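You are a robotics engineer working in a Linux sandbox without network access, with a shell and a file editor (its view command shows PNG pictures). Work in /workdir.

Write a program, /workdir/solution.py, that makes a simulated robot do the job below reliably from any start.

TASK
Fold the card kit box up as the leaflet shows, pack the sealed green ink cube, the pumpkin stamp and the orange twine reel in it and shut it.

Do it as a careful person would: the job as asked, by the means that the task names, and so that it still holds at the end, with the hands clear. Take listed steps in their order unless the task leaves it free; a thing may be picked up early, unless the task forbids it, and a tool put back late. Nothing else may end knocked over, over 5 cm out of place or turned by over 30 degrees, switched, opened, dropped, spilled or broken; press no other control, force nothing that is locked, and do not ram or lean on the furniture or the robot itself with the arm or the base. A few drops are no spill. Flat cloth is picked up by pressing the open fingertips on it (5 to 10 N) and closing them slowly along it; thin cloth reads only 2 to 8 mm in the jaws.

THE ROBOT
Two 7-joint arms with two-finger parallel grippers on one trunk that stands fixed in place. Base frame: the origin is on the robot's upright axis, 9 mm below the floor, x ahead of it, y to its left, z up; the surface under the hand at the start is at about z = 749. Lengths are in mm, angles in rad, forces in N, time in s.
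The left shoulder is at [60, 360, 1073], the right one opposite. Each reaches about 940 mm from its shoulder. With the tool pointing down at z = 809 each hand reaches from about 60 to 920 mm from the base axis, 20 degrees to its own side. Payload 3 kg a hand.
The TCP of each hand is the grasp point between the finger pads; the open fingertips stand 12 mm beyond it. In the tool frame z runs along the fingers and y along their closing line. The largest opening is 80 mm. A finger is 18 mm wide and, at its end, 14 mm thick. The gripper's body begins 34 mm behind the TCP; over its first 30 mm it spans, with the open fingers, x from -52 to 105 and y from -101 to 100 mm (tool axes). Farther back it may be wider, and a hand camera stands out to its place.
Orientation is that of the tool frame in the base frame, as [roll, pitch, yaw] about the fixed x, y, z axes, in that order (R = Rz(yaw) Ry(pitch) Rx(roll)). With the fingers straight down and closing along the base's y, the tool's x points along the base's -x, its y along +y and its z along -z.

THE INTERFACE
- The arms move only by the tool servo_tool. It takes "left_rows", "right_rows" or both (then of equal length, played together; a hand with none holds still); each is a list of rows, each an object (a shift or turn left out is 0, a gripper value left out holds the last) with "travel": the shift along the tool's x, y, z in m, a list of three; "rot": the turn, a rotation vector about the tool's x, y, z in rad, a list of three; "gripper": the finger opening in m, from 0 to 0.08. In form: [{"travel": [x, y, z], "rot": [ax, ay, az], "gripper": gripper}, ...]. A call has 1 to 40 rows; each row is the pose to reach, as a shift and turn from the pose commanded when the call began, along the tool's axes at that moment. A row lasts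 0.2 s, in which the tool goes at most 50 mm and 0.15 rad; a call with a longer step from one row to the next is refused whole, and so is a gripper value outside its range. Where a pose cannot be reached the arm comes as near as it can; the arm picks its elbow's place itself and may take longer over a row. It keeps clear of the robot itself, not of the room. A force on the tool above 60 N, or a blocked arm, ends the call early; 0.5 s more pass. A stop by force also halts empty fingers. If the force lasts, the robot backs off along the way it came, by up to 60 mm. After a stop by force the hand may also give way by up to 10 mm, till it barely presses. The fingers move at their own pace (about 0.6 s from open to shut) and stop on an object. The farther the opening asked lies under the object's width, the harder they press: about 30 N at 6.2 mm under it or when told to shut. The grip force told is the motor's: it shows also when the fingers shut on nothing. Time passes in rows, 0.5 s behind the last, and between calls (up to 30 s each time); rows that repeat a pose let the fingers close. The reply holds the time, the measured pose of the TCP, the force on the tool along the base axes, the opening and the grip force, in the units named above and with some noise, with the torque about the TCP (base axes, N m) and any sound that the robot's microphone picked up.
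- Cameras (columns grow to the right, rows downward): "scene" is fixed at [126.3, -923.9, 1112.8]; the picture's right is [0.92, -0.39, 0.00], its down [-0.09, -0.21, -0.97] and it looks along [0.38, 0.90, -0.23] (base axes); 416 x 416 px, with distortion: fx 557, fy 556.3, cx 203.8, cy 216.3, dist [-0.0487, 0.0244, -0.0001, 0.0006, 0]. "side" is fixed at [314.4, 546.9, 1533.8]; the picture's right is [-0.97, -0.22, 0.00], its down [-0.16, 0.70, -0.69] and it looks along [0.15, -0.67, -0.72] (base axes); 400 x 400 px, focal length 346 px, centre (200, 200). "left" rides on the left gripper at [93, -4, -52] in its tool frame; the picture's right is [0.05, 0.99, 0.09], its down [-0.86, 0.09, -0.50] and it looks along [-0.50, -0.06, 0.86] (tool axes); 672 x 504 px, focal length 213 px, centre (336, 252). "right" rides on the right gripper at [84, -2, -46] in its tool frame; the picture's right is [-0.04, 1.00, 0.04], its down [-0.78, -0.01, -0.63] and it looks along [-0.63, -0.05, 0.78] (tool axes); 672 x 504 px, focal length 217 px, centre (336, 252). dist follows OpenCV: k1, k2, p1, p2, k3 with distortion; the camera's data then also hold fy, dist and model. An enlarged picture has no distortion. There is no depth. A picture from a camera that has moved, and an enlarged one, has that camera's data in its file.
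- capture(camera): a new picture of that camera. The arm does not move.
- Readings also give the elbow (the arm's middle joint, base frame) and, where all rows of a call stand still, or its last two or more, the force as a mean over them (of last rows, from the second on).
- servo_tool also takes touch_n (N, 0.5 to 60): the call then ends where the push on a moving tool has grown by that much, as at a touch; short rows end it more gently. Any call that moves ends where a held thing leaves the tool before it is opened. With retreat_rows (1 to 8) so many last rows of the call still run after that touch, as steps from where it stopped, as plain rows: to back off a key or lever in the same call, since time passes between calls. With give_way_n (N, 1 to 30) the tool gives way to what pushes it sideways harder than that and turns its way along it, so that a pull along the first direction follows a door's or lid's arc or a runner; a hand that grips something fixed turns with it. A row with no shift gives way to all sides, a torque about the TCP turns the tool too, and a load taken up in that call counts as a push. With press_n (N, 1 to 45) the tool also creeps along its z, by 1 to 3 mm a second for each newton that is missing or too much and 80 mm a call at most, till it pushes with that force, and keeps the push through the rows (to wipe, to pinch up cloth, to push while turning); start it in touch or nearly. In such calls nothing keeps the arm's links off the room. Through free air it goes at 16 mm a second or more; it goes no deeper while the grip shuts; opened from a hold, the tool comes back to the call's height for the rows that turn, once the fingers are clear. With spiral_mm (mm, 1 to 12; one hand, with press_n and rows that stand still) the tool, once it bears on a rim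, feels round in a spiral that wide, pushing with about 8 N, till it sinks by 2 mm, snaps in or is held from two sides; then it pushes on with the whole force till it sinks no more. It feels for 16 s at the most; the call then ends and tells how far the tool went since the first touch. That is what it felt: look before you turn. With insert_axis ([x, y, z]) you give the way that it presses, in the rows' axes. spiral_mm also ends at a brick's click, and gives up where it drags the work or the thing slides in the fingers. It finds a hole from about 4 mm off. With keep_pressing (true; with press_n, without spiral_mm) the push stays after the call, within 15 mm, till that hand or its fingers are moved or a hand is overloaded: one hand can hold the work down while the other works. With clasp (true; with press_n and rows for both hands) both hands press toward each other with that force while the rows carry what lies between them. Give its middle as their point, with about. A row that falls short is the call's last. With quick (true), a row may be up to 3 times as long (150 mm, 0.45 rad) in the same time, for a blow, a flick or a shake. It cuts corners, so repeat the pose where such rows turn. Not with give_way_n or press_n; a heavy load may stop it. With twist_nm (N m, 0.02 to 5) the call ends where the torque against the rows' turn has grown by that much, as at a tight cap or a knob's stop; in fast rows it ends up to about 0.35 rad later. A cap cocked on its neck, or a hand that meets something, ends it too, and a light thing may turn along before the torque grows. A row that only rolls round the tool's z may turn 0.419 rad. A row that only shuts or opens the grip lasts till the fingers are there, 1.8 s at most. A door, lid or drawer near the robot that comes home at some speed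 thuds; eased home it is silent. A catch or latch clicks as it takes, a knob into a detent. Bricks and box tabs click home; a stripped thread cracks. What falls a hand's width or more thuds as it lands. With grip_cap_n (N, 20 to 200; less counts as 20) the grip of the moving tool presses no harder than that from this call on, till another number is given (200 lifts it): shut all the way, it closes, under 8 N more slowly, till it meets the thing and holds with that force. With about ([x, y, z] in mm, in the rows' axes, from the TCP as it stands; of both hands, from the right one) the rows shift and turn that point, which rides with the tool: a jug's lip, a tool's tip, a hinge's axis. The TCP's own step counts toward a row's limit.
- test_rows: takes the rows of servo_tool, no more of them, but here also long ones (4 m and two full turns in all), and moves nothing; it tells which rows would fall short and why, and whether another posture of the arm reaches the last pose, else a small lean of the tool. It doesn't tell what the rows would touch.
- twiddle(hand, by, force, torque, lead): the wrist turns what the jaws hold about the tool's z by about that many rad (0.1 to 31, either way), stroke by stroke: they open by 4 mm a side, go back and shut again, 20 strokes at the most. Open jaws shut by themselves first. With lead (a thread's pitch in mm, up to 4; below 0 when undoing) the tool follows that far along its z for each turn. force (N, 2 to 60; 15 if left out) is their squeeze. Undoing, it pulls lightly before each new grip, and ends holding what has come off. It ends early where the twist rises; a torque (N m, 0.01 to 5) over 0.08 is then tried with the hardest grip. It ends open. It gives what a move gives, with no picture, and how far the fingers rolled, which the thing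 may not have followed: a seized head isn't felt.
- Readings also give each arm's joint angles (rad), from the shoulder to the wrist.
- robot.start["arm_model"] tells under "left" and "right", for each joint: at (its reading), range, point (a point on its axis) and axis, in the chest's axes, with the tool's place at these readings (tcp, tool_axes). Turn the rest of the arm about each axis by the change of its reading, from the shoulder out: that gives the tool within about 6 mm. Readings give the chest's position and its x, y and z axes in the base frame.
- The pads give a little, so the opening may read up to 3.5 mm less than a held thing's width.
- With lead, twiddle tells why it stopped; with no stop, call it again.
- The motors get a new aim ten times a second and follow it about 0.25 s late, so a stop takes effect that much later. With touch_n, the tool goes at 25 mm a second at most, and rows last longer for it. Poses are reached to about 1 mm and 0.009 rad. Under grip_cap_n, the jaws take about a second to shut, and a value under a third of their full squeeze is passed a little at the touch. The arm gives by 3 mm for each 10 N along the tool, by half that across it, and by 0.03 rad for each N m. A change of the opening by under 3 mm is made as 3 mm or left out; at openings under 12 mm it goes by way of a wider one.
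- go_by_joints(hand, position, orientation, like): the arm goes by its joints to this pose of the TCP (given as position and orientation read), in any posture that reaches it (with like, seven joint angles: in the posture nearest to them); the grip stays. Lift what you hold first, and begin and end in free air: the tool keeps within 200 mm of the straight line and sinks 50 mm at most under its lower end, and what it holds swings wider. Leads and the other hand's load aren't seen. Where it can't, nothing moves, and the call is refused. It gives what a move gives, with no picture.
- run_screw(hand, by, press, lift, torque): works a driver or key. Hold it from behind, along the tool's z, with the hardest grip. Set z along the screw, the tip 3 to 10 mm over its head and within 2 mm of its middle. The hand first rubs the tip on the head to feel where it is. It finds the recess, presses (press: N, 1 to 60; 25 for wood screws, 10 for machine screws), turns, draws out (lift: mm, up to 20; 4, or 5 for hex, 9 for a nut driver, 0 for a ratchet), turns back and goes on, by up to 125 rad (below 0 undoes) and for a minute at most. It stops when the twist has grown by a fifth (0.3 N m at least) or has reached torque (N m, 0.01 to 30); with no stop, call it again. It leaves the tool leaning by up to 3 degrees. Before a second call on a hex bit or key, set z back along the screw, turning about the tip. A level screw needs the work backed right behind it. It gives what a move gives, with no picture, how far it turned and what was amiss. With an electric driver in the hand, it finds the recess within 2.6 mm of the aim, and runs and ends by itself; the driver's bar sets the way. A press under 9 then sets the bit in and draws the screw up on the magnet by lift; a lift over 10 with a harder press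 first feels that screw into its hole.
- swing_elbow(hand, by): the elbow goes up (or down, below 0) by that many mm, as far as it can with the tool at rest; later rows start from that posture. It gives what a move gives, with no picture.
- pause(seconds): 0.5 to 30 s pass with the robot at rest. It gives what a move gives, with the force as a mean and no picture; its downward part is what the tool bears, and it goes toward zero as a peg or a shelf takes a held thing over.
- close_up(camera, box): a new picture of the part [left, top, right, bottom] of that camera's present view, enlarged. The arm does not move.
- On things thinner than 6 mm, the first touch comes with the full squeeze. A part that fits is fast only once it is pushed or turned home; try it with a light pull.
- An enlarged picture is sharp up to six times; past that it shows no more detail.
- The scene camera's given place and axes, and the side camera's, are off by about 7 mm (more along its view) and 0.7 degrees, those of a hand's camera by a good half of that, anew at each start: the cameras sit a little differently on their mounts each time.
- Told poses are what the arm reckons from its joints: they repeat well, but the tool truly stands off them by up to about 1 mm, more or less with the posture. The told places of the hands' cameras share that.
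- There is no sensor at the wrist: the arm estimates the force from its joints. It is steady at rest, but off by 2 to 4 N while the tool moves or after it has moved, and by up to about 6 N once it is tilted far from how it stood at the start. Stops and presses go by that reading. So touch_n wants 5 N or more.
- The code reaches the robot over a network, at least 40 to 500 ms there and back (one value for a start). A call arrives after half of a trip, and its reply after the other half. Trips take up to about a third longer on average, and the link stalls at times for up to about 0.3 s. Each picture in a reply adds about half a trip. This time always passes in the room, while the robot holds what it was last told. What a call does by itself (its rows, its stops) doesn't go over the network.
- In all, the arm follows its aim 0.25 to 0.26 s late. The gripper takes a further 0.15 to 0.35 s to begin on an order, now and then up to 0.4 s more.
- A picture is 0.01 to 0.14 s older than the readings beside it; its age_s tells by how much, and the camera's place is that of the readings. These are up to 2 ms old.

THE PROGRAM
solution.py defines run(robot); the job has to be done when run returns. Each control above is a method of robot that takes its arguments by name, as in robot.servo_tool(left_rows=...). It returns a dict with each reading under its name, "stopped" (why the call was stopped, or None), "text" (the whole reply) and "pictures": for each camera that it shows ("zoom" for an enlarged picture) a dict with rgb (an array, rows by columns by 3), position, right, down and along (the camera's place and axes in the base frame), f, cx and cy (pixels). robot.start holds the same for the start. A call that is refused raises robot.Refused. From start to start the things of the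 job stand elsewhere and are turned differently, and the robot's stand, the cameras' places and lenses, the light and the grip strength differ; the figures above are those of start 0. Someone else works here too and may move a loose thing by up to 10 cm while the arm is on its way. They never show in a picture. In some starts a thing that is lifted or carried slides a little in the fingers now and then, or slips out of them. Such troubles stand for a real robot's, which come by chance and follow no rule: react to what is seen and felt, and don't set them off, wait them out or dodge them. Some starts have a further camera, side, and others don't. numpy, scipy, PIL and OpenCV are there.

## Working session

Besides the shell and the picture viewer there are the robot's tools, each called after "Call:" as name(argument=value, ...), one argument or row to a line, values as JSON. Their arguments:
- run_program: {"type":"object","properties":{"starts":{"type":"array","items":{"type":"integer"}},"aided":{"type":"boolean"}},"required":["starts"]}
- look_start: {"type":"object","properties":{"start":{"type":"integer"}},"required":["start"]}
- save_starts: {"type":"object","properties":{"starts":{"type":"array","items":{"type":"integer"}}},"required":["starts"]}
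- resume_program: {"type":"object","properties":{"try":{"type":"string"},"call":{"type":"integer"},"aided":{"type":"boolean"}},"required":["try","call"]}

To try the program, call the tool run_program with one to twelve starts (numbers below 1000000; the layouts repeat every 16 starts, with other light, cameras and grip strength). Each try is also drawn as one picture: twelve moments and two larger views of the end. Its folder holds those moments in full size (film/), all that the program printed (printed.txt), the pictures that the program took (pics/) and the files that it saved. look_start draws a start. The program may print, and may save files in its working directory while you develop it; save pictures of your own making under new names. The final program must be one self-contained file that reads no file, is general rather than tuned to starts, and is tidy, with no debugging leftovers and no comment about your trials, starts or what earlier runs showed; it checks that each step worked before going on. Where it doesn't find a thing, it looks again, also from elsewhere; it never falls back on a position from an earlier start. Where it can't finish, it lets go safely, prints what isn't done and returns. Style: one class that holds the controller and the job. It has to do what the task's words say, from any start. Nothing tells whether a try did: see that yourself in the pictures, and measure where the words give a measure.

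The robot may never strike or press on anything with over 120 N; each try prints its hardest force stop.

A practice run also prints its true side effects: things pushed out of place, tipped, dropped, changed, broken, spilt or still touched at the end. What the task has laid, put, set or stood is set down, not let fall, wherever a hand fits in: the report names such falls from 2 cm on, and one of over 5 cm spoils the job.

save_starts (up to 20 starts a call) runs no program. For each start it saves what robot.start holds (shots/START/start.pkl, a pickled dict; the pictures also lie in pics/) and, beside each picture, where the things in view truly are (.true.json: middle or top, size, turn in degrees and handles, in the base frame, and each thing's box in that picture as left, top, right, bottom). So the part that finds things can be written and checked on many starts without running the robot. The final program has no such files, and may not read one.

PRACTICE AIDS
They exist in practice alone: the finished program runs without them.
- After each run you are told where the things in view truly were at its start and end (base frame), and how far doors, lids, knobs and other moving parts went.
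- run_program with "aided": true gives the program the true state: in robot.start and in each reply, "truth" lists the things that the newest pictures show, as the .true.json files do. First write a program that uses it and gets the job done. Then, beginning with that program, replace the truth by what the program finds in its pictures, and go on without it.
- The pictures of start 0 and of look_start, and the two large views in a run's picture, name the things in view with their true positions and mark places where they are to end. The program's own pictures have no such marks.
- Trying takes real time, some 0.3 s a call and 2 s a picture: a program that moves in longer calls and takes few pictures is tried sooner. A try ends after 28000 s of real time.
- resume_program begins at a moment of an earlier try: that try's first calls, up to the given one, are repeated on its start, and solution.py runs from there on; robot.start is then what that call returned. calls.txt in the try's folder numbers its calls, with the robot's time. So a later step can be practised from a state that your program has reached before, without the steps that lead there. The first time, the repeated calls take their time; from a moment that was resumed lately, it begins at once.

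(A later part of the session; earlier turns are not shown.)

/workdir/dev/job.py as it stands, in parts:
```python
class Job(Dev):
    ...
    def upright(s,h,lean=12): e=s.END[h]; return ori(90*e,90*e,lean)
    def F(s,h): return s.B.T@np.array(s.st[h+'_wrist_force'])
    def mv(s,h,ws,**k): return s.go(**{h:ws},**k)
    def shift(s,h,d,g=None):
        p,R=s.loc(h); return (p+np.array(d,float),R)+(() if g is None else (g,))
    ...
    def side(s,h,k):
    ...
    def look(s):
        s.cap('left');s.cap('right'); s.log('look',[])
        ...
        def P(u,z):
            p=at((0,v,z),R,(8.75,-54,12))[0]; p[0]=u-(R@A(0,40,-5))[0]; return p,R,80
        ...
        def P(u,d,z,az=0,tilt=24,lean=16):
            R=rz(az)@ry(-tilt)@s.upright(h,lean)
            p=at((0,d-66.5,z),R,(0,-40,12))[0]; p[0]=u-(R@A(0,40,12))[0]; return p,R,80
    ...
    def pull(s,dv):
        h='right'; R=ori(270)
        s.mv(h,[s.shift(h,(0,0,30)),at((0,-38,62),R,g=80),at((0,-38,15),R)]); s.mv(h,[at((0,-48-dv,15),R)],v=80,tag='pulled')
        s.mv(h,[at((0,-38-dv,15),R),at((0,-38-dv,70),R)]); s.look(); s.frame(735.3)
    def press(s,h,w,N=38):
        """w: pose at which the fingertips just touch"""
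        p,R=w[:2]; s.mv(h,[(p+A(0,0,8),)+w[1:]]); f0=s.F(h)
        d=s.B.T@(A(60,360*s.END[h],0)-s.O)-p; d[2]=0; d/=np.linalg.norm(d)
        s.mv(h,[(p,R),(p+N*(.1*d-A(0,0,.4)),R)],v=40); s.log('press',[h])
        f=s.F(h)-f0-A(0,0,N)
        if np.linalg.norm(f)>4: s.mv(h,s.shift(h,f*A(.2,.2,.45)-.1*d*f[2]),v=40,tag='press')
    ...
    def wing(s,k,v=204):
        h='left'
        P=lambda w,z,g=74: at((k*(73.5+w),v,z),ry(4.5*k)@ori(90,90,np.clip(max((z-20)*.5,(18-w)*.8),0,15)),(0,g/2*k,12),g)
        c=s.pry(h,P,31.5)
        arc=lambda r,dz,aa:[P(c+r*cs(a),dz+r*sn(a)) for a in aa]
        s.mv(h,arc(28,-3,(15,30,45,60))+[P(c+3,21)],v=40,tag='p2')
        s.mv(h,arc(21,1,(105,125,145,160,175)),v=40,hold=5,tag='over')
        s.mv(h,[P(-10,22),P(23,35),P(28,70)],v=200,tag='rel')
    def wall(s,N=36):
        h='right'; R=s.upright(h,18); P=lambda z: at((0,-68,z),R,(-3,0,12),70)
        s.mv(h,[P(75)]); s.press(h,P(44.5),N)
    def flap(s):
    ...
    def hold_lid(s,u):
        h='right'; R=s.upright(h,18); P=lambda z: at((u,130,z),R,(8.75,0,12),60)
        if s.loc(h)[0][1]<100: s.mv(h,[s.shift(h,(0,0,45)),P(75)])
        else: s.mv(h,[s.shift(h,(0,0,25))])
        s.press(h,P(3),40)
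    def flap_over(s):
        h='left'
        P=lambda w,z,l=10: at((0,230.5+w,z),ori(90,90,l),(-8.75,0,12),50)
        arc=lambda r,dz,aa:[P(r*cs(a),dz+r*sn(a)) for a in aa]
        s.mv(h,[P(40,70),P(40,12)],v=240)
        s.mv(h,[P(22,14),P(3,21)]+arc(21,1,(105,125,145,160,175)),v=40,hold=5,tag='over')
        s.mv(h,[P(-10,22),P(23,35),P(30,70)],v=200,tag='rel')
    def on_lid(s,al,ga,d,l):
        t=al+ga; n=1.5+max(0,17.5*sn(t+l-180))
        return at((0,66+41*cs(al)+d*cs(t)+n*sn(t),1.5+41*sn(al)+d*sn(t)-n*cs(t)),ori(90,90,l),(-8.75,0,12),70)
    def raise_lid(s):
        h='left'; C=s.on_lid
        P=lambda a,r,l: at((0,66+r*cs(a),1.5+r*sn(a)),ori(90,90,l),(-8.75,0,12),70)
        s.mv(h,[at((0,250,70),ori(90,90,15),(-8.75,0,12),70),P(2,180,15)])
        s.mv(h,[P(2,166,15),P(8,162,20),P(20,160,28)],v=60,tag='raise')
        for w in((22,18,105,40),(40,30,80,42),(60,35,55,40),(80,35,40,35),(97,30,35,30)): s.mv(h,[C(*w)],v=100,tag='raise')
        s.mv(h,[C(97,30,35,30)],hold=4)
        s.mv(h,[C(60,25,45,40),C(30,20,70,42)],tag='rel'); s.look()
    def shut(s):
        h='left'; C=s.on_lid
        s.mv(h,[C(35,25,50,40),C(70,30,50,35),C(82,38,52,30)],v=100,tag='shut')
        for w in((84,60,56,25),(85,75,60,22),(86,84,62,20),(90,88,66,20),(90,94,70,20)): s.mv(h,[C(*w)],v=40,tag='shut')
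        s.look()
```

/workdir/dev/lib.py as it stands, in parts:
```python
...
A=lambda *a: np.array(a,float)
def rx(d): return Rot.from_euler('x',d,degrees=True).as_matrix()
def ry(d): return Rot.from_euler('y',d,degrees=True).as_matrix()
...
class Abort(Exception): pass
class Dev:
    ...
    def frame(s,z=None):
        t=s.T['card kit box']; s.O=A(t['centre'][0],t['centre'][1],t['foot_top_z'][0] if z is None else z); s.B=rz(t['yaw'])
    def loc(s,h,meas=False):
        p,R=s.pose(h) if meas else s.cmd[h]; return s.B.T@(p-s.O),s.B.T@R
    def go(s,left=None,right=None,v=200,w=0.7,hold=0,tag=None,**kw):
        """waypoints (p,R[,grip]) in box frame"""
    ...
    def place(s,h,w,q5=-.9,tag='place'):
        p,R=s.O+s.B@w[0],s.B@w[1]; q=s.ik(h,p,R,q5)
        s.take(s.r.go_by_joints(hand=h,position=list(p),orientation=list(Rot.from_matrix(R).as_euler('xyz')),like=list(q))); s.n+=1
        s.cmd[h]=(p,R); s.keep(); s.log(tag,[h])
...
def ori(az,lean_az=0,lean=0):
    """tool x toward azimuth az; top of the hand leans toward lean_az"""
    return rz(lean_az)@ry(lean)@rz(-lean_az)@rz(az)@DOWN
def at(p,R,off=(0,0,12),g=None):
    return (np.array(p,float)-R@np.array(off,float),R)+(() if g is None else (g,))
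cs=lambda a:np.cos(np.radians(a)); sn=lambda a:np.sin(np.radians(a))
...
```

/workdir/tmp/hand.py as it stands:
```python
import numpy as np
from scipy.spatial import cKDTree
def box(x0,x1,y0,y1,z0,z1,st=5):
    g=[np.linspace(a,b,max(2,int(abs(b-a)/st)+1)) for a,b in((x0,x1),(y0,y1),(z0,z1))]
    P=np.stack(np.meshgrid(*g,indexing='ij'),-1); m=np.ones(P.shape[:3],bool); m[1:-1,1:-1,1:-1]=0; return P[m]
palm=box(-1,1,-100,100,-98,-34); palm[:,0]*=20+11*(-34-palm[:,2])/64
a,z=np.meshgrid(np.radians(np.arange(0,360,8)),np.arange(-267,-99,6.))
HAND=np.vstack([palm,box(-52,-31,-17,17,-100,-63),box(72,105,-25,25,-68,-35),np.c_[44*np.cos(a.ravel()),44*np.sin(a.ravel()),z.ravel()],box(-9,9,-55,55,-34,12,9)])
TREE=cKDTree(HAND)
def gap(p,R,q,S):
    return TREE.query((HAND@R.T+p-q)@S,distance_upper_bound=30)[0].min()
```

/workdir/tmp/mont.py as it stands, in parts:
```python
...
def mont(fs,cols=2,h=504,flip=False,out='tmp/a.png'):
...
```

```bash
cd /workdir && python3 - <<'E'
s=open('dev/job.py').read()
s=s[:s.index("    def shut(s)")]+'''    def shut(s):
        h='left'; C=s.on_lid
        s.mv(h,[C(40,15,62,42),C(47,19,62,42),C(65,25,62,38),C(78,40,62,30)],v=100,tag='shut')
        for w in((78,60,62,25),(78,78,62,22),(78,90,62,20),(82,92,62,20),(88,91,62,20),(91,92,62,20)):
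            s.mv(h,[C(*w)],v=40,tag='shut')
            if np.linalg.norm(s.F(h))>22: break
        s.look()
'''
open('dev/job.py','w').write(s)
E
cat > dev/run.py <<'E'
def main(s):
    s.shut()
    h='right'; R=s.upright(h,18); P=lambda v,z: at((0,v,z),R,(8.75,0,12),70)
    s.mv(h,[s.shift(h,(0,0,28))],tag='R off')
    s.mv('left',[s.shift('left',(0,0,6))],v=20,hold=10,tag='L off'); s.mv('left',[s.shift('left',(0,0,6))],v=20,hold=10,tag='L off'); s.look()
E
sh dev/mk 53 255
```

```text
dry ok, about 15 s
```

Call:
resume_program(
  try="053_start1",
  call=255,
  aided=true,
)

```text
start 1: the program ran to its end; ended at 440 s after 12 calls; force stops 0; side effects: kit box lid is still touched; picture: runs/054_start1/film.png
truly, at the start (base frame, mm): card kit box middle [438.0, 200.0, 737.0], turned 0.0 degrees; sealed green ink cube middle [403.0, -104.0, 750.0], turned -125.0 degrees; card kit box inside top [438.0, 202.0, 738.0], turned 0.0 degrees; pumpkin stamp middle [492.0, -105.0, 751.0], turned 155.0 degrees; orange twine reel middle [568.0, -84.0, 752.0], turned -177.0 degrees; card kit box right side middle [535.0, 199.0, 737.0], turned to 0.0 degrees (shut 90.0, open 0.0); card kit box right back ear middle [535.0, 286.0, 737.0], turned to 0.0 degrees (shut 90.0, open 0.0); card kit box right front ear middle [535.0, 111.0, 737.0], turned to -0.0 degrees (shut 90.0, open 0.0); kit box leaflet middle [839.0, 225.0, 868.0], turned -72.0 degrees; kit goods tray middle [489.0, -88.0, 741.0], turned -98.0 degrees; card kit box back wall middle [438.0, 287.0, 737.0], turned to -0.0 degrees (shut 90.0, open 0.0); card kit box front wall middle [438.0, 113.0, 737.0], turned to -0.0 degrees (shut 90.0, open 0.0); card kit box right lid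 wing middle [526.0, 371.0, 737.0], turned to 0.0 degrees (shut 90.0, open 0.0); card kit box wall top middle [438.0, 89.0, 737.0], turned to -0.0 degrees (shut 90.0, open 0.0); card kit box inner wall middle [437.0, 65.0, 737.0], turned to 0.0 degrees (shut 90.0, open 0.0); card kit box lid middle [439.0, 369.0, 737.0], turned to -0.0 degrees (shut 90.0, open 0.0)
truly, at the end (base frame, mm): card kit box middle [532.0, 133.0, 737.0], turned 2.0 degrees; sealed green ink cube middle [403.0, -104.0, 750.0], turned -125.0 degrees; pumpkin stamp middle [492.0, -105.0, 751.0], turned 155.0 degrees; orange twine reel middle [568.0, -84.0, 752.0], turned -177.0 degrees; card kit box lid middle [532.0, 143.0, 803.0], turned to 66.1 degrees (shut 90.0, open 0.0); card kit box wall top middle [534.0, 70.0, 779.0], turned to 80.6 degrees (shut 90.0, open 0.0); card kit box lid flap middle [534.0, 82.0, 813.0], turned to 92.6 degrees (shut 90.0, open 0.0); card kit box front wall middle [534.0, 66.0, 758.0], turned to 89.3 degrees (shut 90.0, open 0.0); card kit box inner wall middle [534.0, 73.0, 759.0], turned to 98.2 degrees (shut 90.0, open 0.0); card kit box back wall middle [529.0, 200.0, 758.0], turned to 89.9 degrees (shut 90.0, open 0.0); card kit box left lid wing middle [461.0, 132.0, 790.0], turned to 93.2 degrees (shut 90.0, open 0.0); card kit box left back ear middle [476.0, 194.0, 758.0], turned to 90.1 degrees (shut 90.0, open 0.0); card kit box right lid wing middle [605.0, 138.0, 790.0], turned to 86.0 degrees (shut 90.0, open 0.0); card kit box right back ear middle [583.0, 198.0, 758.0], turned to 89.5 degrees (shut 90.0, open 0.0); card kit box left side middle [455.0, 130.0, 758.0], turned to 88.4 degrees (shut 90.0, open 0.0); card kit box right side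 middle [609.0, 136.0, 758.0], turned to 88.5 degrees (shut 90.0, open 0.0)
truly, parts that move: card kit box right side turns from 90 (shut) to 0 (open) degrees: 0 at the start, 0 to 88.5 on the way, 88.5 at the end; card kit box right back ear turns from 90 (shut) to 0 (open) degrees: 0 at the start, 0 to 107.6 on the way, 89.5 at the end; card kit box right front ear turns from 90 (shut) to 0 (open) degrees: -0 at the start, -0 to -0 on the way, -0 at the end; card kit box back wall turns from 90 (shut) to 0 (open) degrees: -0 at the start, -0 to 91.4 on the way, 89.9 at the end; card kit box front wall turns from 90 (shut) to 0 (open) degrees: -0 at the start, -0 to 89.4 on the way, 89.3 at the end; card kit box right lid wing turns from 90 (shut) to 0 (open) degrees: 0 at the start, 0 to 86.4 on the way, 86 at the end; card kit box wall top turns from 90 (shut) to 0 (open) degrees: -0 at the start, -0 to 80.6 on the way, 80.6 at the end; card kit box inner wall turns from 90 (shut) to 0 (open) degrees: 0 at the start, 0 to 98.5 on the way, 98.2 at the end
256 shut: l[-0.7 60.9 103.6] e[-0.7 0.5 0.5] F[0.1 1. 0.8] g69.4 w-0.8 | Rs=88 Ls=88 Rfe=91? Lfe=90? Rbe=89 Lbe=90 fw=89 wt=80 iw=98 bw=87 lid=26 Rw=85 Lw=93 fl=93 box[531, 140, 737],2,0
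257 shut: l[-0.2 43.6 92.5] e[-0.2 1.2 1.1] F[1.1 2.9 2.9] g69.4 w-0.8 | Rbe=90 bw=91 lid=41 Lw=93 fl=93
258 shut: l[-0.3 31.7 76.2] e[-0.3 0.6 0.2] F[-0.1 1. 3.1] g69.4 w-0.8 | Rbe=90 lid=62 Rw=86 fl=93
259 shut: l[-0.2 27.9 68.5] e[-0.2 0.9 1.9] F[-1.6 0.7 6.5] g69.4 w-0.8 | Rbe=90 Lbe=90 wt=81 iw=98 lid=73 Rw=86 fl=93
260 shut: l[-0.2 27.5 68.2] e[-0.2 4.6 5.6] F[-5.2 10.4 19.3] g69.4 w-0.8 | Rbe=95 Lbe=96 bw=91 lid=73 fl=93
262 look: | Rbe=105 Lbe=105 bw=91 lid=72 fl=94
263 R off: r[-3.2 -77. 64. ] e[-0. 0. -0.1] F[0.1 -0.7 -1. ] g69.8 w-1.1 | Rbe=108 Lbe=108 fw=89 box[532, 138, 737],1,0
264 L off: l[0.8 23.5 68.4] e[0.8 0.5 -0.2] F[-0.6 2. 3. ] g69.4 w-0.8 | Ls=88 Rbe=98 Lbe=98 bw=91 lid=73 fl=93 box[532, 136, 737],2,0
265 L off: l[-0.2 23.3 74.5] e[-0.2 0.3 -0.1] F[0.5 -0.7 0.1] g69.4 w-0.8 | Rbe=90 Lbe=90 bw=90 lid=66 Rw=86 fl=93 box[532, 133, 737],2,0
267 look: |
```

```bash
cd /workdir && python3 - <<'E'
s=open('dev/job.py').read()
s=s[:s.index("    def shut(s)")]+'''    def shut(s):
        h='left'; C=s.on_lid
        s.mv('right',s.shift('right',(0,0,28))); s.wall(22,8.5,False)
        s.mv(h,[C(40,15,58,42),C(65,22,58,38),C(90,30,58,30),C(90,55,58,25)],v=100,tag='shut')
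        for g in(65,72,80):
            s.mv(h,[C(90,g,58,22)],v=20,tag='shut')
            if np.linalg.norm(s.F(h))>15: raise Abort()
        s.mv('right',[s.shift('right',(0,0,13)),s.shift('right',(0,-25,25))],v=60,tag='R off')
        s.mv(h,[C(90,93,58,22)],v=20,tag='shut')
        R=s.upright('right',20); P=lambda z: at((0,-62,z),R,(8.75,0,12),70)
        s.look()
'''
s=s.replace("def wall(s,N=36):","def wall(s,N=36,dv=0,over=True):").replace("at((0,-68,z),R,(-3,0,12),70)\n        s.mv(h,[P(75)]); s.press","at((0,dv-68,z),R,(-3,0,12),70)\n        if over: s.mv(h,[P(75)])\n        s.press").replace("s.press(h,P(44.5),N)","s.press(h,P(44.5-.32*dv),N)")
open('dev/job.py','w').write(s)
E
cat > dev/run.py <<'E'
def main(s):
    s.shut()
    s.mv('left',[s.shift('left',(0,0,8))],v=20,hold=10,tag='L off'); s.mv('left',[s.shift('left',(0,0,6))],v=20,hold=10,tag='L off'); s.look()
E
sh dev/mk 53 255
```

```text
dry ok, about 19 s
```

```bash
cd /workdir && sed -i 's/P(44.5-.32\*dv)/P(44.5+.32*dv)/' dev/job.py && sh dev/mk 53 255
```

```text
dry ok, about 19 s
```

Call:
resume_program(
  try="053_start1",
  call=255,
  aided=true,
)

```text
start 1: the program ran to its end; ended at 432 s after 7 calls; force stops 1, the hardest at 63 N; side effects: kit box roll is still touched; kit box lid is still touched; kit box flap is still touched; picture: runs/055_start1/film.png
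truly, at the start (base frame, mm): card kit box middle [438.0, 200.0, 737.0], turned 0.0 degrees; sealed green ink cube middle [403.0, -104.0, 750.0], turned -125.0 degrees; card kit box inside top [438.0, 202.0, 738.0], turned 0.0 degrees; pumpkin stamp middle [492.0, -105.0, 751.0], turned 155.0 degrees; orange twine reel middle [568.0, -84.0, 752.0], turned -177.0 degrees; card kit box right side middle [535.0, 199.0, 737.0], turned to 0.0 degrees (shut 90.0, open 0.0); card kit box right back ear middle [535.0, 286.0, 737.0], turned to 0.0 degrees (shut 90.0, open 0.0); card kit box right front ear middle [535.0, 111.0, 737.0], turned to -0.0 degrees (shut 90.0, open 0.0); kit box leaflet middle [839.0, 225.0, 868.0], turned -72.0 degrees; kit goods tray middle [489.0, -88.0, 741.0], turned -98.0 degrees; card kit box back wall middle [438.0, 287.0, 737.0], turned to -0.0 degrees (shut 90.0, open 0.0); card kit box front wall middle [438.0, 113.0, 737.0], turned to -0.0 degrees (shut 90.0, open 0.0); card kit box right lid wing middle [526.0, 371.0, 737.0], turned to 0.0 degrees (shut 90.0, open 0.0); card kit box wall top middle [438.0, 89.0, 737.0], turned to -0.0 degrees (shut 90.0, open 0.0); card kit box inner wall middle [437.0, 65.0, 737.0], turned to 0.0 degrees (shut 90.0, open 0.0); card kit box lid middle [439.0, 369.0, 737.0], turned to -0.0 degrees (shut 90.0, open 0.0)
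truly, at the end (base frame, mm): card kit box middle [533.0, 130.0, 737.0], turned 1.0 degrees; sealed green ink cube middle [403.0, -104.0, 750.0], turned -125.0 degrees; card kit box inside top [533.0, 132.0, 738.0], turned 1.0 degrees; pumpkin stamp middle [492.0, -105.0, 751.0], turned 155.0 degrees; orange twine reel middle [568.0, -84.0, 752.0], turned -177.0 degrees; card kit box wall top middle [534.0, 66.0, 779.0], turned to 80.5 degrees (shut 90.0, open 0.0); card kit box lid middle [532.0, 161.0, 829.0], turned to 33.5 degrees (shut 90.0, open 0.0); card kit box inner wall middle [534.0, 70.0, 759.0], turned to 98.3 degrees (shut 90.0, open 0.0); card kit box front wall middle [534.0, 63.0, 758.0], turned to 89.4 degrees (shut 90.0, open 0.0); card kit box back wall middle [532.0, 196.0, 758.0], turned to 91.0 degrees (shut 90.0, open 0.0); card kit box left lid wing middle [462.0, 146.0, 822.0], turned to 93.2 degrees (shut 90.0, open 0.0); card kit box lid flap middle [533.0, 112.0, 871.0], turned to 85.5 degrees (shut 90.0, open 0.0); card kit box right lid wing middle [606.0, 148.0, 822.0], turned to 84.7 degrees (shut 90.0, open 0.0); card kit box right back ear middle [586.0, 191.0, 758.0], turned to 98.4 degrees (shut 90.0, open 0.0); card kit box left back ear middle [478.0, 189.0, 758.0], turned to 98.7 degrees (shut 90.0, open 0.0); card kit box right side middle [610.0, 131.0, 758.0], turned to 88.4 degrees (shut 90.0, open 0.0)
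truly, parts that move: card kit box right side turns from 90 (shut) to 0 (open) degrees: 0 at the start, 0 to 88.5 on the way, 88.4 at the end; card kit box right back ear turns from 90 (shut) to 0 (open) degrees: 0 at the start, 0 to 108.8 on the way, 98.4 at the end; card kit box right front ear turns from 90 (shut) to 0 (open) degrees: -0 at the start, -0 to -0 on the way, -0 at the end; card kit box back wall turns from 90 (shut) to 0 (open) degrees: -0 at the start, -0 to 91.6 on the way, 91 at the end; card kit box front wall turns from 90 (shut) to 0 (open) degrees: -0 at the start, -0 to 89.4 on the way, 89.4 at the end; card kit box right lid wing turns from 90 (shut) to 0 (open) degrees: 0 at the start, 0 to 84.7 on the way, 84.7 at the end; card kit box wall top turns from 90 (shut) to 0 (open) degrees: -0 at the start, -0 to 80.5 on the way, 80.5 at the end; card kit box inner wall turns from 90 (shut) to 0 (open) degrees: 0 at the start, 0 to 98.4 on the way, 98.3 at the end
258 press: r[ 0.3 -65.9 58. ] e[2. 1.6 9.1] F[-1.1 -0.2 19.1] g69.8 w-1.1 | Rs=88 Ls=88 Rfe=91? Lfe=90? Rbe=87? Lbe=90 fw=89 wt=80 iw=98 bw=42 lid=17 Rw=85 Lw=93 fl=93 box[530, 137, 737],2,0
259 shut: l[1. 42.2 93.1] e[1. 9.8 8.9] F[-8.2 26.6 27.1] g69.8 w-0.8 | Rs=88 Rbe=109 Lbe=109 bw=92 lid=34 Lw=93 fl=86 box[532, 133, 737],1,0
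  ! ['stopped in row 3 (left hand): the force on the tool passed its limit at 63 N (the readings are from after the stop); the commanded pose is now the measured one']
260 ABORT: l[2.7 40.3 94. ] e[2.7 13.7 17.8] F[-0.5 6.4 7.5] g69.4 w-0.8 el[268.0, 522.9, 1265.1] q[-0.94, 0.8, 1.07, 2.39, -0.78, 0.41, -0.84] r[ 3. -72.2 58.5] e[4.7 -4.8 9.6] F[-1.5 -7. 5.5] g69.8 w-1.1 rot2 el[369.9, -381.0, 1172.0] q[-0.29, 1.11, 0.99, 1.91, -1.1, 0.58, -0.34] | Rbe=99 Lbe=99 fw=89 iw=98 bw=91 lid=34 fl=85 box[533, 130, 737],1,0
262 look: | Rbe=98 Lbe=99 lid=34 fl=85
```

```bash
cd /workdir && ls runs/055_start1/film runs/055_start1/pics; python3 - <<'E'
import cv2,glob,sys
sys.path.insert(0,'tmp'); from mont import mont
a=cv2.imread(sorted(glob.glob('runs/055_start1/film/*.png'))[-1]); print(a.shape)
mont([a[110:270,160:320]]+sorted(glob.glob('runs/055_start1/pics/*.png')),3,450)
E
```

```text
runs/055_start1/film:
00_423s.png
01_423s.png
02_423s.png
03_423s.png
04_423s.png
05_423s.png
06_432s.png
07_432s.png
08_432s.png
09_432s.png
10_432s.png
11_432s.png

runs/055_start1/pics:
320_right.json
320_right.png
326_left.json
326_left.png
327_right.json
327_right.png
(400, 640, 3)
```

View /workdir/tmp/a.png

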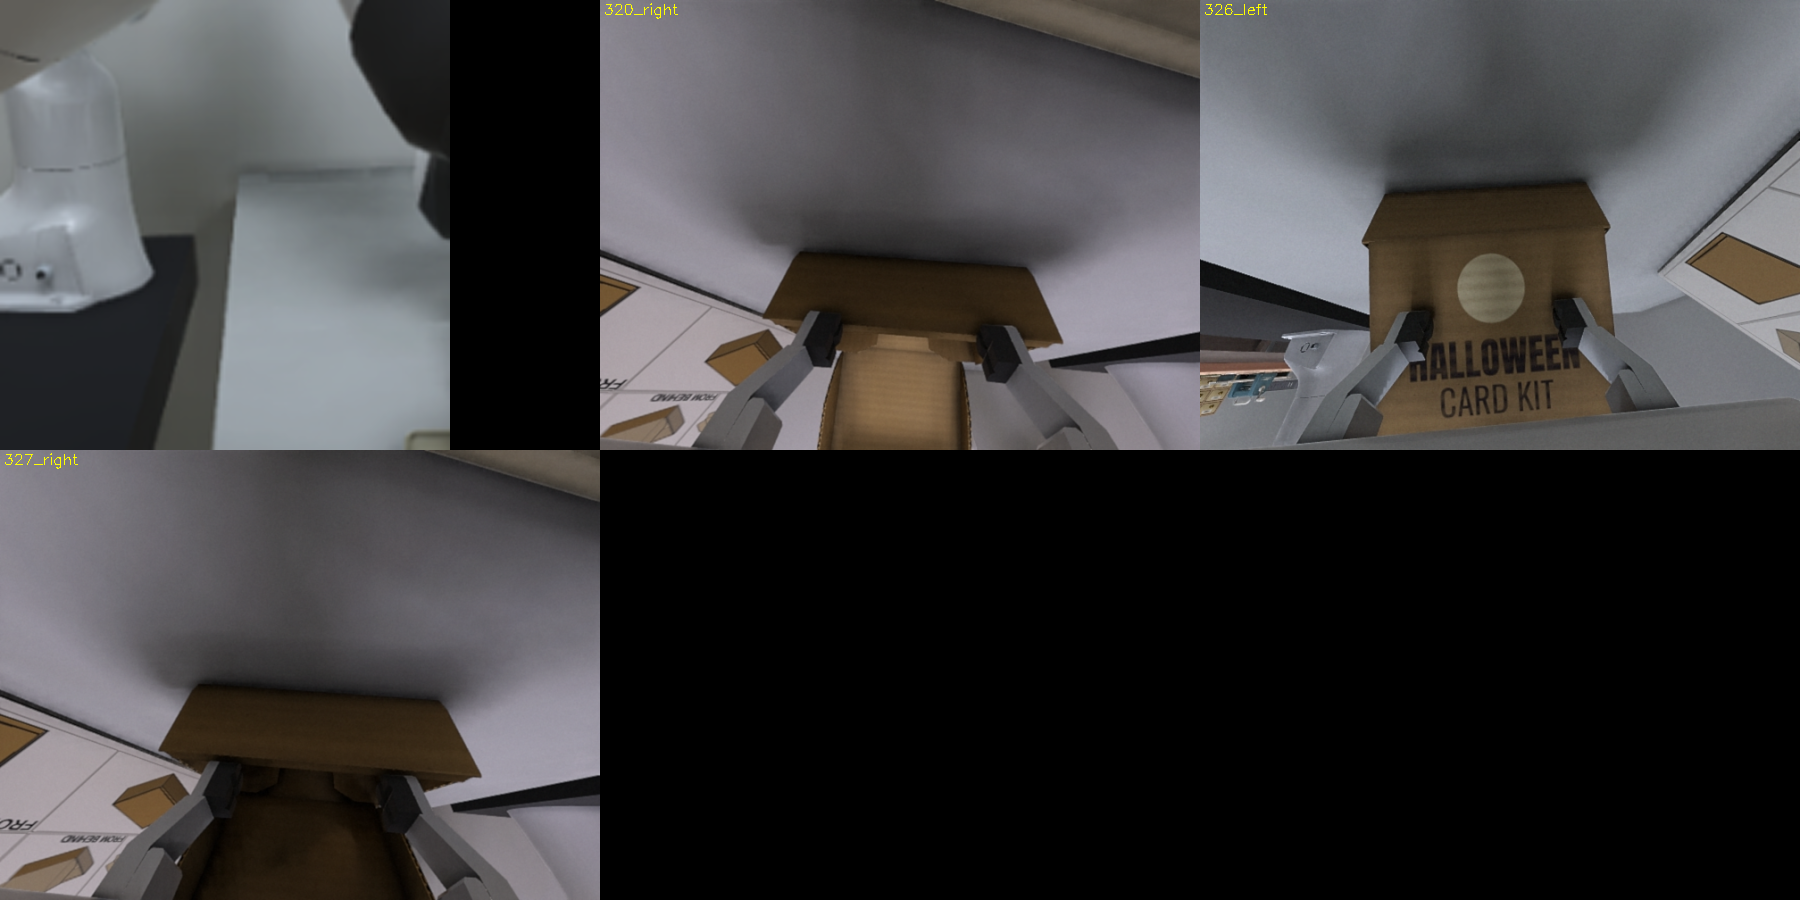

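```bash
cd /workdir && python3 - <<'E'
s=open('dev/job.py').read()
s=s[:s.index("    def shut(s)")]+'''    def release(s,h,up=8):
        p=s.loc(h,1)[0]; R=s.loc(h)[1]; s.mv(h,[(p,R),(p+A(0,0,up),R)],v=60)
    def shut(s):
        h='left'; C=s.on_lid
        P=lambda l,z=44.5: at((0,-68,z),s.upright('right',l),(5.5,0,12),70)
        s.release('right'); s.press('right',P(30),22); d=s.loc('right')[0]-P(30)[0]
        s.mv(h,[C(40,15,58,42),C(65,22,58,38),C(90,30,58,30),C(90,60,58,27)],v=80,tag='shut')
        s.mv('right',[(P(l)[0]+d,P(l)[1]) for l in(24,18,12)],tag='funnel')
        for g in(65,72,80):
            s.mv(h,[C(90,g,58,27)],v=20,tag='shut')
            if np.linalg.norm(s.F(h))>15: raise Abort()
        s.release('right',3); s.mv('right',[s.shift('right',(0,-25,8))],v=60,tag='R off')
        s.mv(h,[C(90,93,58,27)],v=20,tag='shut')
        s.look()
'''
open('dev/job.py','w').write(s)
s=open('tmp/hand.py').read()
s=s.replace("HAND=np.vstack([palm,box(-52,-31,-17,17,-100,-63),","blk=box(-52,-31,-17,17,-100,-55); side=box(0,0,-100,100,-100,-55); side[:,0]=-52+21*np.clip((abs(side[:,1])-17)/83,0,1)\nHAND=np.vstack([palm,blk,side,")
open('tmp/hand.py','w').write(s)
E
sh dev/mk 53 255
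```

```text
dry ok, about 22 s
```

Call:
resume_program(
  try="053_start1",
  call=255,
  aided=true,
)

```text
start 1: the program ran to its end; ended at 449 s after 18 calls; force stops 0; side effects: kit box lid is still touched; picture: runs/056_start1/film.png
truly, at the start (base frame, mm): card kit box middle [438.0, 200.0, 737.0], turned 0.0 degrees; sealed green ink cube middle [403.0, -104.0, 750.0], turned -125.0 degrees; card kit box inside top [438.0, 202.0, 738.0], turned 0.0 degrees; pumpkin stamp middle [492.0, -105.0, 751.0], turned 155.0 degrees; orange twine reel middle [568.0, -84.0, 752.0], turned -177.0 degrees; card kit box right side middle [535.0, 199.0, 737.0], turned to 0.0 degrees (shut 90.0, open 0.0); card kit box right back ear middle [535.0, 286.0, 737.0], turned to 0.0 degrees (shut 90.0, open 0.0); card kit box right front ear middle [535.0, 111.0, 737.0], turned to -0.0 degrees (shut 90.0, open 0.0); kit box leaflet middle [839.0, 225.0, 868.0], turned -72.0 degrees; kit goods tray middle [489.0, -88.0, 741.0], turned -98.0 degrees; card kit box back wall middle [438.0, 287.0, 737.0], turned to -0.0 degrees (shut 90.0, open 0.0); card kit box front wall middle [438.0, 113.0, 737.0], turned to -0.0 degrees (shut 90.0, open 0.0); card kit box right lid wing middle [526.0, 371.0, 737.0], turned to 0.0 degrees (shut 90.0, open 0.0); card kit box wall top middle [438.0, 89.0, 737.0], turned to -0.0 degrees (shut 90.0, open 0.0); card kit box inner wall middle [437.0, 65.0, 737.0], turned to 0.0 degrees (shut 90.0, open 0.0); card kit box lid middle [439.0, 369.0, 737.0], turned to -0.0 degrees (shut 90.0, open 0.0)
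truly, at the end (base frame, mm): card kit box middle [532.0, 135.0, 737.0], turned 3.0 degrees; sealed green ink cube middle [403.0, -104.0, 750.0], turned -125.0 degrees; card kit box inside top [532.0, 137.0, 738.0], turned 3.0 degrees; pumpkin stamp middle [492.0, -105.0, 751.0], turned 155.0 degrees; orange twine reel middle [568.0, -84.0, 752.0], turned -177.0 degrees; card kit box lid middle [531.0, 144.0, 794.0], turned to 78.0 degrees (shut 90.0, open 0.0); card kit box wall top middle [535.0, 72.0, 779.0], turned to 80.6 degrees (shut 90.0, open 0.0); card kit box lid flap middle [534.0, 82.0, 794.0], turned to 92.5 degrees (shut 90.0, open 0.0); card kit box front wall middle [535.0, 68.0, 758.0], turned to 89.3 degrees (shut 90.0, open 0.0); card kit box inner wall middle [534.0, 75.0, 759.0], turned to 98.2 degrees (shut 90.0, open 0.0); card kit box back wall middle [529.0, 203.0, 758.0], turned to 87.0 degrees (shut 90.0, open 0.0); card kit box left lid wing middle [461.0, 135.0, 780.0], turned to 93.2 degrees (shut 90.0, open 0.0); card kit box right back ear middle [582.0, 201.0, 758.0], turned to 89.3 degrees (shut 90.0, open 0.0); card kit box right lid wing middle [604.0, 141.0, 780.0], turned to 86.8 degrees (shut 90.0, open 0.0); card kit box left side middle [455.0, 132.0, 758.0], turned to 89.1 degrees (shut 90.0, open 0.0); card kit box right side middle [609.0, 139.0, 758.0], turned to 89.1 degrees (shut 90.0, open 0.0)
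truly, parts that move: card kit box right side turns from 90 (shut) to 0 (open) degrees: 0 at the start, 0 to 89.1 on the way, 89.1 at the end; card kit box right back ear turns from 90 (shut) to 0 (open) degrees: 0 at the start, 0 to 90.7 on the way, 89.3 at the end; card kit box right front ear turns from 90 (shut) to 0 (open) degrees: -0 at the start, -0 to -0 on the way, -0 at the end; card kit box back wall turns from 90 (shut) to 0 (open) degrees: -0 at the start, -0 to 90.7 on the way, 87 at the end; card kit box front wall turns from 90 (shut) to 0 (open) degrees: -0 at the start, -0 to 89.8 on the way, 89.3 at the end; card kit box right lid wing turns from 90 (shut) to 0 (open) degrees: 0 at the start, 0 to 87.2 on the way, 86.8 at the end; card kit box wall top turns from 90 (shut) to 0 (open) degrees: -0 at the start, -0 to 80.6 on the way, 80.6 at the end; card kit box inner wall turns from 90 (shut) to 0 (open) degrees: 0 at the start, 0 to 98.4 on the way, 98.2 at the end
258 press: r[ 0.3 -69.5 56.3] e[2. 1.2 7.5] F[-0.2 -0.2 14.7] g70.2 w-1.1 | Rs=88 Ls=88 Rfe=91? Lfe=90? Rbe=91? Lbe=90 fw=89 wt=80 iw=98 bw=45 lid=18 Rw=85 Lw=93 fl=93 box[531, 140, 737],2,0
259 press: r[ 0.4 -70.1 56.2] e[2.5 0.9 10.7] F[1.5 0.4 22.4] g70.2 w-1.1 | box[531, 140, 738],2,1
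260 shut: l[-0.3 31.3 79.4] e[-0.3 1.6 -0.1] F[-1.5 4.5 2. ] g69.4 w-0.8 | Rbe=90 fw=89 bw=91 lid=60 Rw=86 fl=93 box[531, 140, 739],2,2
261 funnel: r[-0.2 -65.1 56.6] e[1.9 1.7 11.3] F[-1.4 -3.6 22. ] g70.2 w-1.1 | fw=90 wt=81 iw=98 bw=91 lid=59 Lw=93 box[531, 140, 737],2,0
262 shut: l[-0.2 28.9 76.3] e[-0.2 1.4 0.7] F[-0.3 3.6 3.4] g69.4 w-0.8 | fw=90 bw=91 lid=63 Rw=86 fl=94
263 shut: l[-0.3 27.2 73.4] e[-0.3 1.8 2.2] F[-1. 6. 5.1] g69.4 w-0.8 | Rbe=91 Lbe=91 fw=90 lid=68 Rw=86 fl=101
264 shut: l[-0.4 24. 65.9] e[-0.4 0.8 0.1] F[0.8 3.9 3. ] g69.4 w-0.8 | Lbe=91 fw=89 lid=80 Rw=87 fl=107
266 R off: r[ 0.2 -89.9 67.7] e[0.4 0.7 0.1] F[-0.4 -0.2 -1. ] g69.8 w-1.1 | Rbe=90 Lbe=90 fw=89 iw=98 bw=90 lid=80 fl=96 box[532, 140, 737],2,0
267 shut: l[0.6 21.7 58.1] e[0.6 0.9 1.7] F[-0.2 2.1 8.2] g69.4 w-0.8 | Ls=89 Rbe=90 Lbe=90 bw=91 lid=90 Rw=87 fl=92 box[532, 139, 737],2,0
269 look: | Rs=89 Ls=89 Rbe=90 Lbe=90? lid=91 Rw=87
270 L off: l[0. 21.3 64.5] e[0. 0.5 0.1] F[0.1 1.9 0.1] g69.4 w-0.8 | Rbe=89 bw=88 lid=84 Rw=87 fl=92 box[532, 136, 737],2,0
271 L off: l[-0.3 21.5 69.8] e[-0.3 0.7 -0.6] F[-0.4 -1.2 0.1] g69.4 w-0.8 | Rbe=89 bw=87 lid=78 Rw=87 box[532, 135, 737],3,0
273 look: |
```

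```bash
cd /workdir && cat > dev/run.py <<'E'
def main(s):
    h='right'; R=s.upright(h,28); P=lambda z: at((0,-52,z),R,(8.75,0,12),70)
    s.mv('left',[s.on_lid(90,91,45,27)],v=20,tag='back')
    s.press(h,P(45),35); s.mv(h,s.shift(h,(0,0,0)),hold=25,tag='held')
    s.mv('left',[s.shift('left',(0,10,40))],v=60,tag='L off')
    s.release(h,3); s.mv(h,s.shift(h,(0,0,0)),hold=5,tag='up3')
    s.mv(h,[s.shift(h,(0,0,10))],v=20,hold=10,tag='up13'); s.look()
E
sh dev/mk 56 269
```

```text
dry ok, about 19 s
```

Call:
resume_program(
  try="056_start1",
  call=269,
  aided=true,
)

```text
start 1: the program ran to its end; ended at 463 s after 11 calls; force stops 0; side effects: kit box lid is still touched; picture: runs/057_start1/film.png
truly, at the start (base frame, mm): card kit box middle [438.0, 200.0, 737.0], turned 0.0 degrees; sealed green ink cube middle [403.0, -104.0, 750.0], turned -125.0 degrees; card kit box inside top [438.0, 202.0, 738.0], turned 0.0 degrees; pumpkin stamp middle [492.0, -105.0, 751.0], turned 155.0 degrees; orange twine reel middle [568.0, -84.0, 752.0], turned -177.0 degrees; card kit box right side middle [535.0, 199.0, 737.0], turned to 0.0 degrees (shut 90.0, open 0.0); card kit box right back ear middle [535.0, 286.0, 737.0], turned to 0.0 degrees (shut 90.0, open 0.0); card kit box right front ear middle [535.0, 111.0, 737.0], turned to -0.0 degrees (shut 90.0, open 0.0); kit box leaflet middle [839.0, 225.0, 868.0], turned -72.0 degrees; kit goods tray middle [489.0, -88.0, 741.0], turned -98.0 degrees; card kit box back wall middle [438.0, 287.0, 737.0], turned to -0.0 degrees (shut 90.0, open 0.0); card kit box front wall middle [438.0, 113.0, 737.0], turned to -0.0 degrees (shut 90.0, open 0.0); card kit box right lid wing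 middle [526.0, 371.0, 737.0], turned to 0.0 degrees (shut 90.0, open 0.0); card kit box wall top middle [438.0, 89.0, 737.0], turned to -0.0 degrees (shut 90.0, open 0.0); card kit box inner wall middle [437.0, 65.0, 737.0], turned to 0.0 degrees (shut 90.0, open 0.0); card kit box lid middle [439.0, 369.0, 737.0], turned to -0.0 degrees (shut 90.0, open 0.0)
truly, at the end (base frame, mm): card kit box middle [531.0, 150.0, 737.0], turned 2.0 degrees; sealed green ink cube middle [403.0, -104.0, 750.0], turned -125.0 degrees; card kit box inside top [531.0, 151.0, 738.0], turned 2.0 degrees; pumpkin stamp middle [492.0, -105.0, 751.0], turned 155.0 degrees; orange twine reel middle [568.0, -84.0, 752.0], turned -177.0 degrees; card kit box lid flap middle [533.0, 96.0, 779.0], turned to 92.4 degrees (shut 90.0, open 0.0); card kit box wall top middle [533.0, 86.0, 778.0], turned to 94.4 degrees (shut 90.0, open 0.0); card kit box inner wall middle [533.0, 90.0, 757.0], turned to 84.6 degrees (shut 90.0, open 0.0); card kit box front wall middle [533.0, 83.0, 758.0], turned to 89.3 degrees (shut 90.0, open 0.0); card kit box lid middle [531.0, 158.0, 787.0], turned to 85.7 degrees (shut 90.0, open 0.0); card kit box back wall middle [529.0, 218.0, 758.0], turned to 86.1 degrees (shut 90.0, open 0.0); card kit box right back ear middle [582.0, 215.0, 757.0], turned to 89.2 degrees (shut 90.0, open 0.0); card kit box left lid wing middle [460.0, 151.0, 772.0], turned to 93.2 degrees (shut 90.0, open 0.0); card kit box right lid wing middle [604.0, 155.0, 772.0], turned to 87.3 degrees (shut 90.0, open 0.0); card kit box left side middle [454.0, 148.0, 758.0], turned to 89.7 degrees (shut 90.0, open 0.0); card kit box right side middle [608.0, 152.0, 758.0], turned to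 89.7 degrees (shut 90.0, open 0.0)
truly, parts that move: card kit box right side turns from 90 (shut) to 0 (open) degrees: 0 at the start, 0 to 89.7 on the way, 89.7 at the end; card kit box right back ear turns from 90 (shut) to 0 (open) degrees: 0 at the start, 0 to 90.7 on the way, 89.2 at the end; card kit box right front ear turns from 90 (shut) to 0 (open) degrees: -0 at the start, -0 to -0 on the way, -0 at the end; card kit box back wall turns from 90 (shut) to 0 (open) degrees: -0 at the start, -0 to 90.7 on the way, 86.1 at the end; card kit box front wall turns from 90 (shut) to 0 (open) degrees: -0 at the start, -0 to 89.8 on the way, 89.3 at the end; card kit box right lid wing turns from 90 (shut) to 0 (open) degrees: 0 at the start, 0 to 87.3 on the way, 87.3 at the end; card kit box wall top turns from 90 (shut) to 0 (open) degrees: -0 at the start, -0 to 95.1 on the way, 94.4 at the end; card kit box inner wall turns from 90 (shut) to 0 (open) degrees: 0 at the start, 0 to 98.4 on the way, 84.6 at the end
270 back: l[0.2 34.8 58.4] e[0.2 0.7 0.3] F[0.7 -0.6 0.8] g69.4 w-0.8 | Rs=89 Ls=89 Rfe=91? Lfe=90? Rbe=89 Lbe=90? fw=89 wt=81 iw=98 bw=88 lid=93 Rw=87 Lw=93 fl=92 box[531, 150, 737],2,0
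272 press: r[-0.5 -49.6 58.8] e[2.1 2.6 13.1] F[0.3 1.7 24.8] g69.8 w-1.1 | wt=91 iw=88 bw=88
273 press: r[-0.5 -49.7 58.7] e[2.7 2.3 16.7] F[1.2 0.3 33.1] g69.8 w-1.1 | wt=92 iw=87 lid=93
274 held: r[-0.6 -49.6 58.4] e[2.6 2.4 16.4] F[1.1 0.7 32.5] g69.8 w-1.1 | Rs=90 Ls=90 fw=89 wt=95 iw=86 Rw=87
275 L off: l[0.3 44. 99. ] e[0.3 -0.1 0.9] F[0.4 -0.2 -2. ] g69.4 w-0.8 | Rbe=89 bw=87 lid=92
277 up3: r[-0.7 -49.8 61.4] e[-0.1 -0.2 0. ] F[-0.8 -1.4 -1.2] g69.8 w-1.1 | fw=89 wt=94 iw=85 bw=87 lid=90
278 up13: r[-0.9 -49.8 71.8] e[-0.3 -0.2 0.4] F[-1.1 -2.1 -2.3] g69.8 w-1.1 | Rbe=89 bw=86 lid=86
280 look: |
```

```bash
cd /workdir
python3 - <<'E'
s=open('dev/job.py').read()
s=s.replace('''[P(c+3,21)],v=40,tag='p2')
        s.mv(h,arc(21,1,(105,125,145,160,175)),v=40,hold=5,tag='over')
        s.mv(h,[P(-10,22),P(23,35),P(28,70)],v=200,tag='rel')
    def wall''','''[P(c+3,21),P(c-2,21)],v=40,hold=2,tag='p2')
        s.mv(h,[P(28,28),P(28,70)],v=200,tag='rel')
    def wall''')
s=s[:s.index("    def shut(s)")]+'''    def back_ear(s,k):
        h='left'; R=s.upright(h,10)
        P=lambda a,z=24: at((k*(75-44*sn(a)),63.5+44*cs(a)+9*sn(a),z),R,g=0)
        s.mv(h,[at((70*k,115,90),R,g=0),at((70*k,115,24),R)])
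        s.mv(h,[P(a) for a in(70,90,110,130,145)],v=60,hold=5,tag='ear')
        s.mv(h,[P(110),P(80),at((30*k,95,80),R)],tag='rel')
    def shut(s):
        def X(u,e,d,n,dv): return A(u,66+dv-d*cs(e)+n*sn(e),42.5+d*sn(e)+n*cs(e))
        L=lambda u,e,dv=0,d=92,l=None: at(X(u,e,d,-15,dv),rx(-(e if l is None else l))@ry(12)@ori(90),(0,40,12),80)
        R=lambda u,e,dv=0,up=0: at(X(-u,e,95,-14,dv)+A(0,0,up),ori(180,180,8),(-8.75,47,12),80)
        C=lambda al,ga,d,l: (s.on_lid(al,ga,d,l)[0]+A(60,0,0),ori(90,90,l),80)
        P=lambda l,z=44.5: at((0,-68,z),s.upright('right',l),(-2,0,12),70)
        s.release('right'); s.press('right',P(26),20)
        s.mv('left',[C(40,15,85,50),C(65,22,85,45),C(80,35,85,45)],v=100,tag='shut')
        s.mv('left',[L(100,44,4)],v=60,tag='shut')
        s.release('right'); s.mv('right',[s.shift('right',(-20,-40,10)),at((-110,-110,75),ori(225)),R(110,44,-10),R(100,44,4)],tag='R round'); s.look()
        s.go(left=[L(84,44,4)],right=[R(84,44,4)],v=30,tag='clamp')
        s.go(left=[L(68,44,4)],right=[R(69,44,4)],v=20,tag='clamp')
        for e,dv in((34,6),(24,9),(17,12),(12,12)): s.go(left=[L(68,e,dv)],right=[R(69,e,dv)],v=25,tag='down')
        s.go(left=[L(80,12,12)],right=[R(95,12,12)],v=25,tag='open'); s.mv('right',R(130,12,-30,40))
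        s.mv('left',[L(84,12,12),L(84,-3,10)],v=20,tag='home'); s.look()
'''
open('dev/job.py','w').write(s)
E
cat > dev/run.py <<'E'
def main(s):
    s.back_ear(1); s.mv('left',[at((0,260,120),ori(90))])
    s.pull(60); s.wall(); s.flap(); s.place('left',at((0,280,90),s.upright('left'))); s.frame(735.3)
    s.release('right'); s.hold_lid(0); s.flap_over(); s.wing(1); s.wing(-1)
    s.release('right'); s.mv('right',s.shift('right',(0,-10,70))); s.look(); s.frame(735.3); s.wall(); s.raise_lid(); s.shut()
    s.mv('left',[s.shift('left',(0,0,8))],v=20,hold=10,tag='L off'); s.mv('left',[s.shift('left',(0,0,30))],v=20,hold=30,tag='L off'); s.look()
E
sh dev/mk 45 149
```

```text
CLOSE 7 row 1/2 [('main', 344), ('wing', 272), ('pry', 259)]
CLOSE 5 row 1/2 [('main', 344), ('wing', 272), ('pry', 261)]
CLOSE 4 row 0/1 [('main', 344), ('wing', 272), ('pry', 261)]
CLOSE 4 row 0/1 [('main', 344), ('wing', 272), ('pry', 261)]
CLOSE 7 row 0/9 [('main', 344), ('wing', 272), ('pry', 266)]
CLOSE 5 row 2/3 [('main', 344), ('wing', 272), ('pry', 267)]
CLOSE 7 row 0/10 [('main', 344), ('wing', 274)]
CLOSE 2 row 3/4 [('main', 345), ('shut', 337)]
CLOSE 1 row 0/4 [('main', 345), ('shut', 338)]
CLOSE 1 row 2/4 [('main', 345), ('shut', 338)]
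CLOSE 1 row 0/3 [('main', 345), ('shut', 338)]
CLOSE 1 row 0/2 [('main', 345), ('shut', 338)]
CLOSE 1 row 1/6 [('main', 345), ('shut', 339)]
dry ok, about 157 s
```

```bash
cd /workdir && python3 - <<'E'
s=open('dev/job.py').read()
s=s.replace("at(X(u,e,d,-15,dv),rx(-(e if l is None else l))@ry(12)@ori(90),(0,40,12),80)","at(X(u,e,d,-12,dv),rx(-(e if l is None else l))@ry(14)@ori(90),(0,28,12),56)")
s=s.replace("ori(180,180,8)","ori(180,180,14)").replace("[0]+A(60,0,0),ori(90,90,l),80)","[0]+A(76,0,0),ori(90,90,l),56)").replace("L(100,44,4)","L(102,44,4)")
open('dev/job.py','w').write(s)
E
sh dev/mk 45 149 | grep -v wing
```

```text
CLOSE 6 row 1/2 [('main', 345), ('shut', 338)]
dry ok, about 157 s
```

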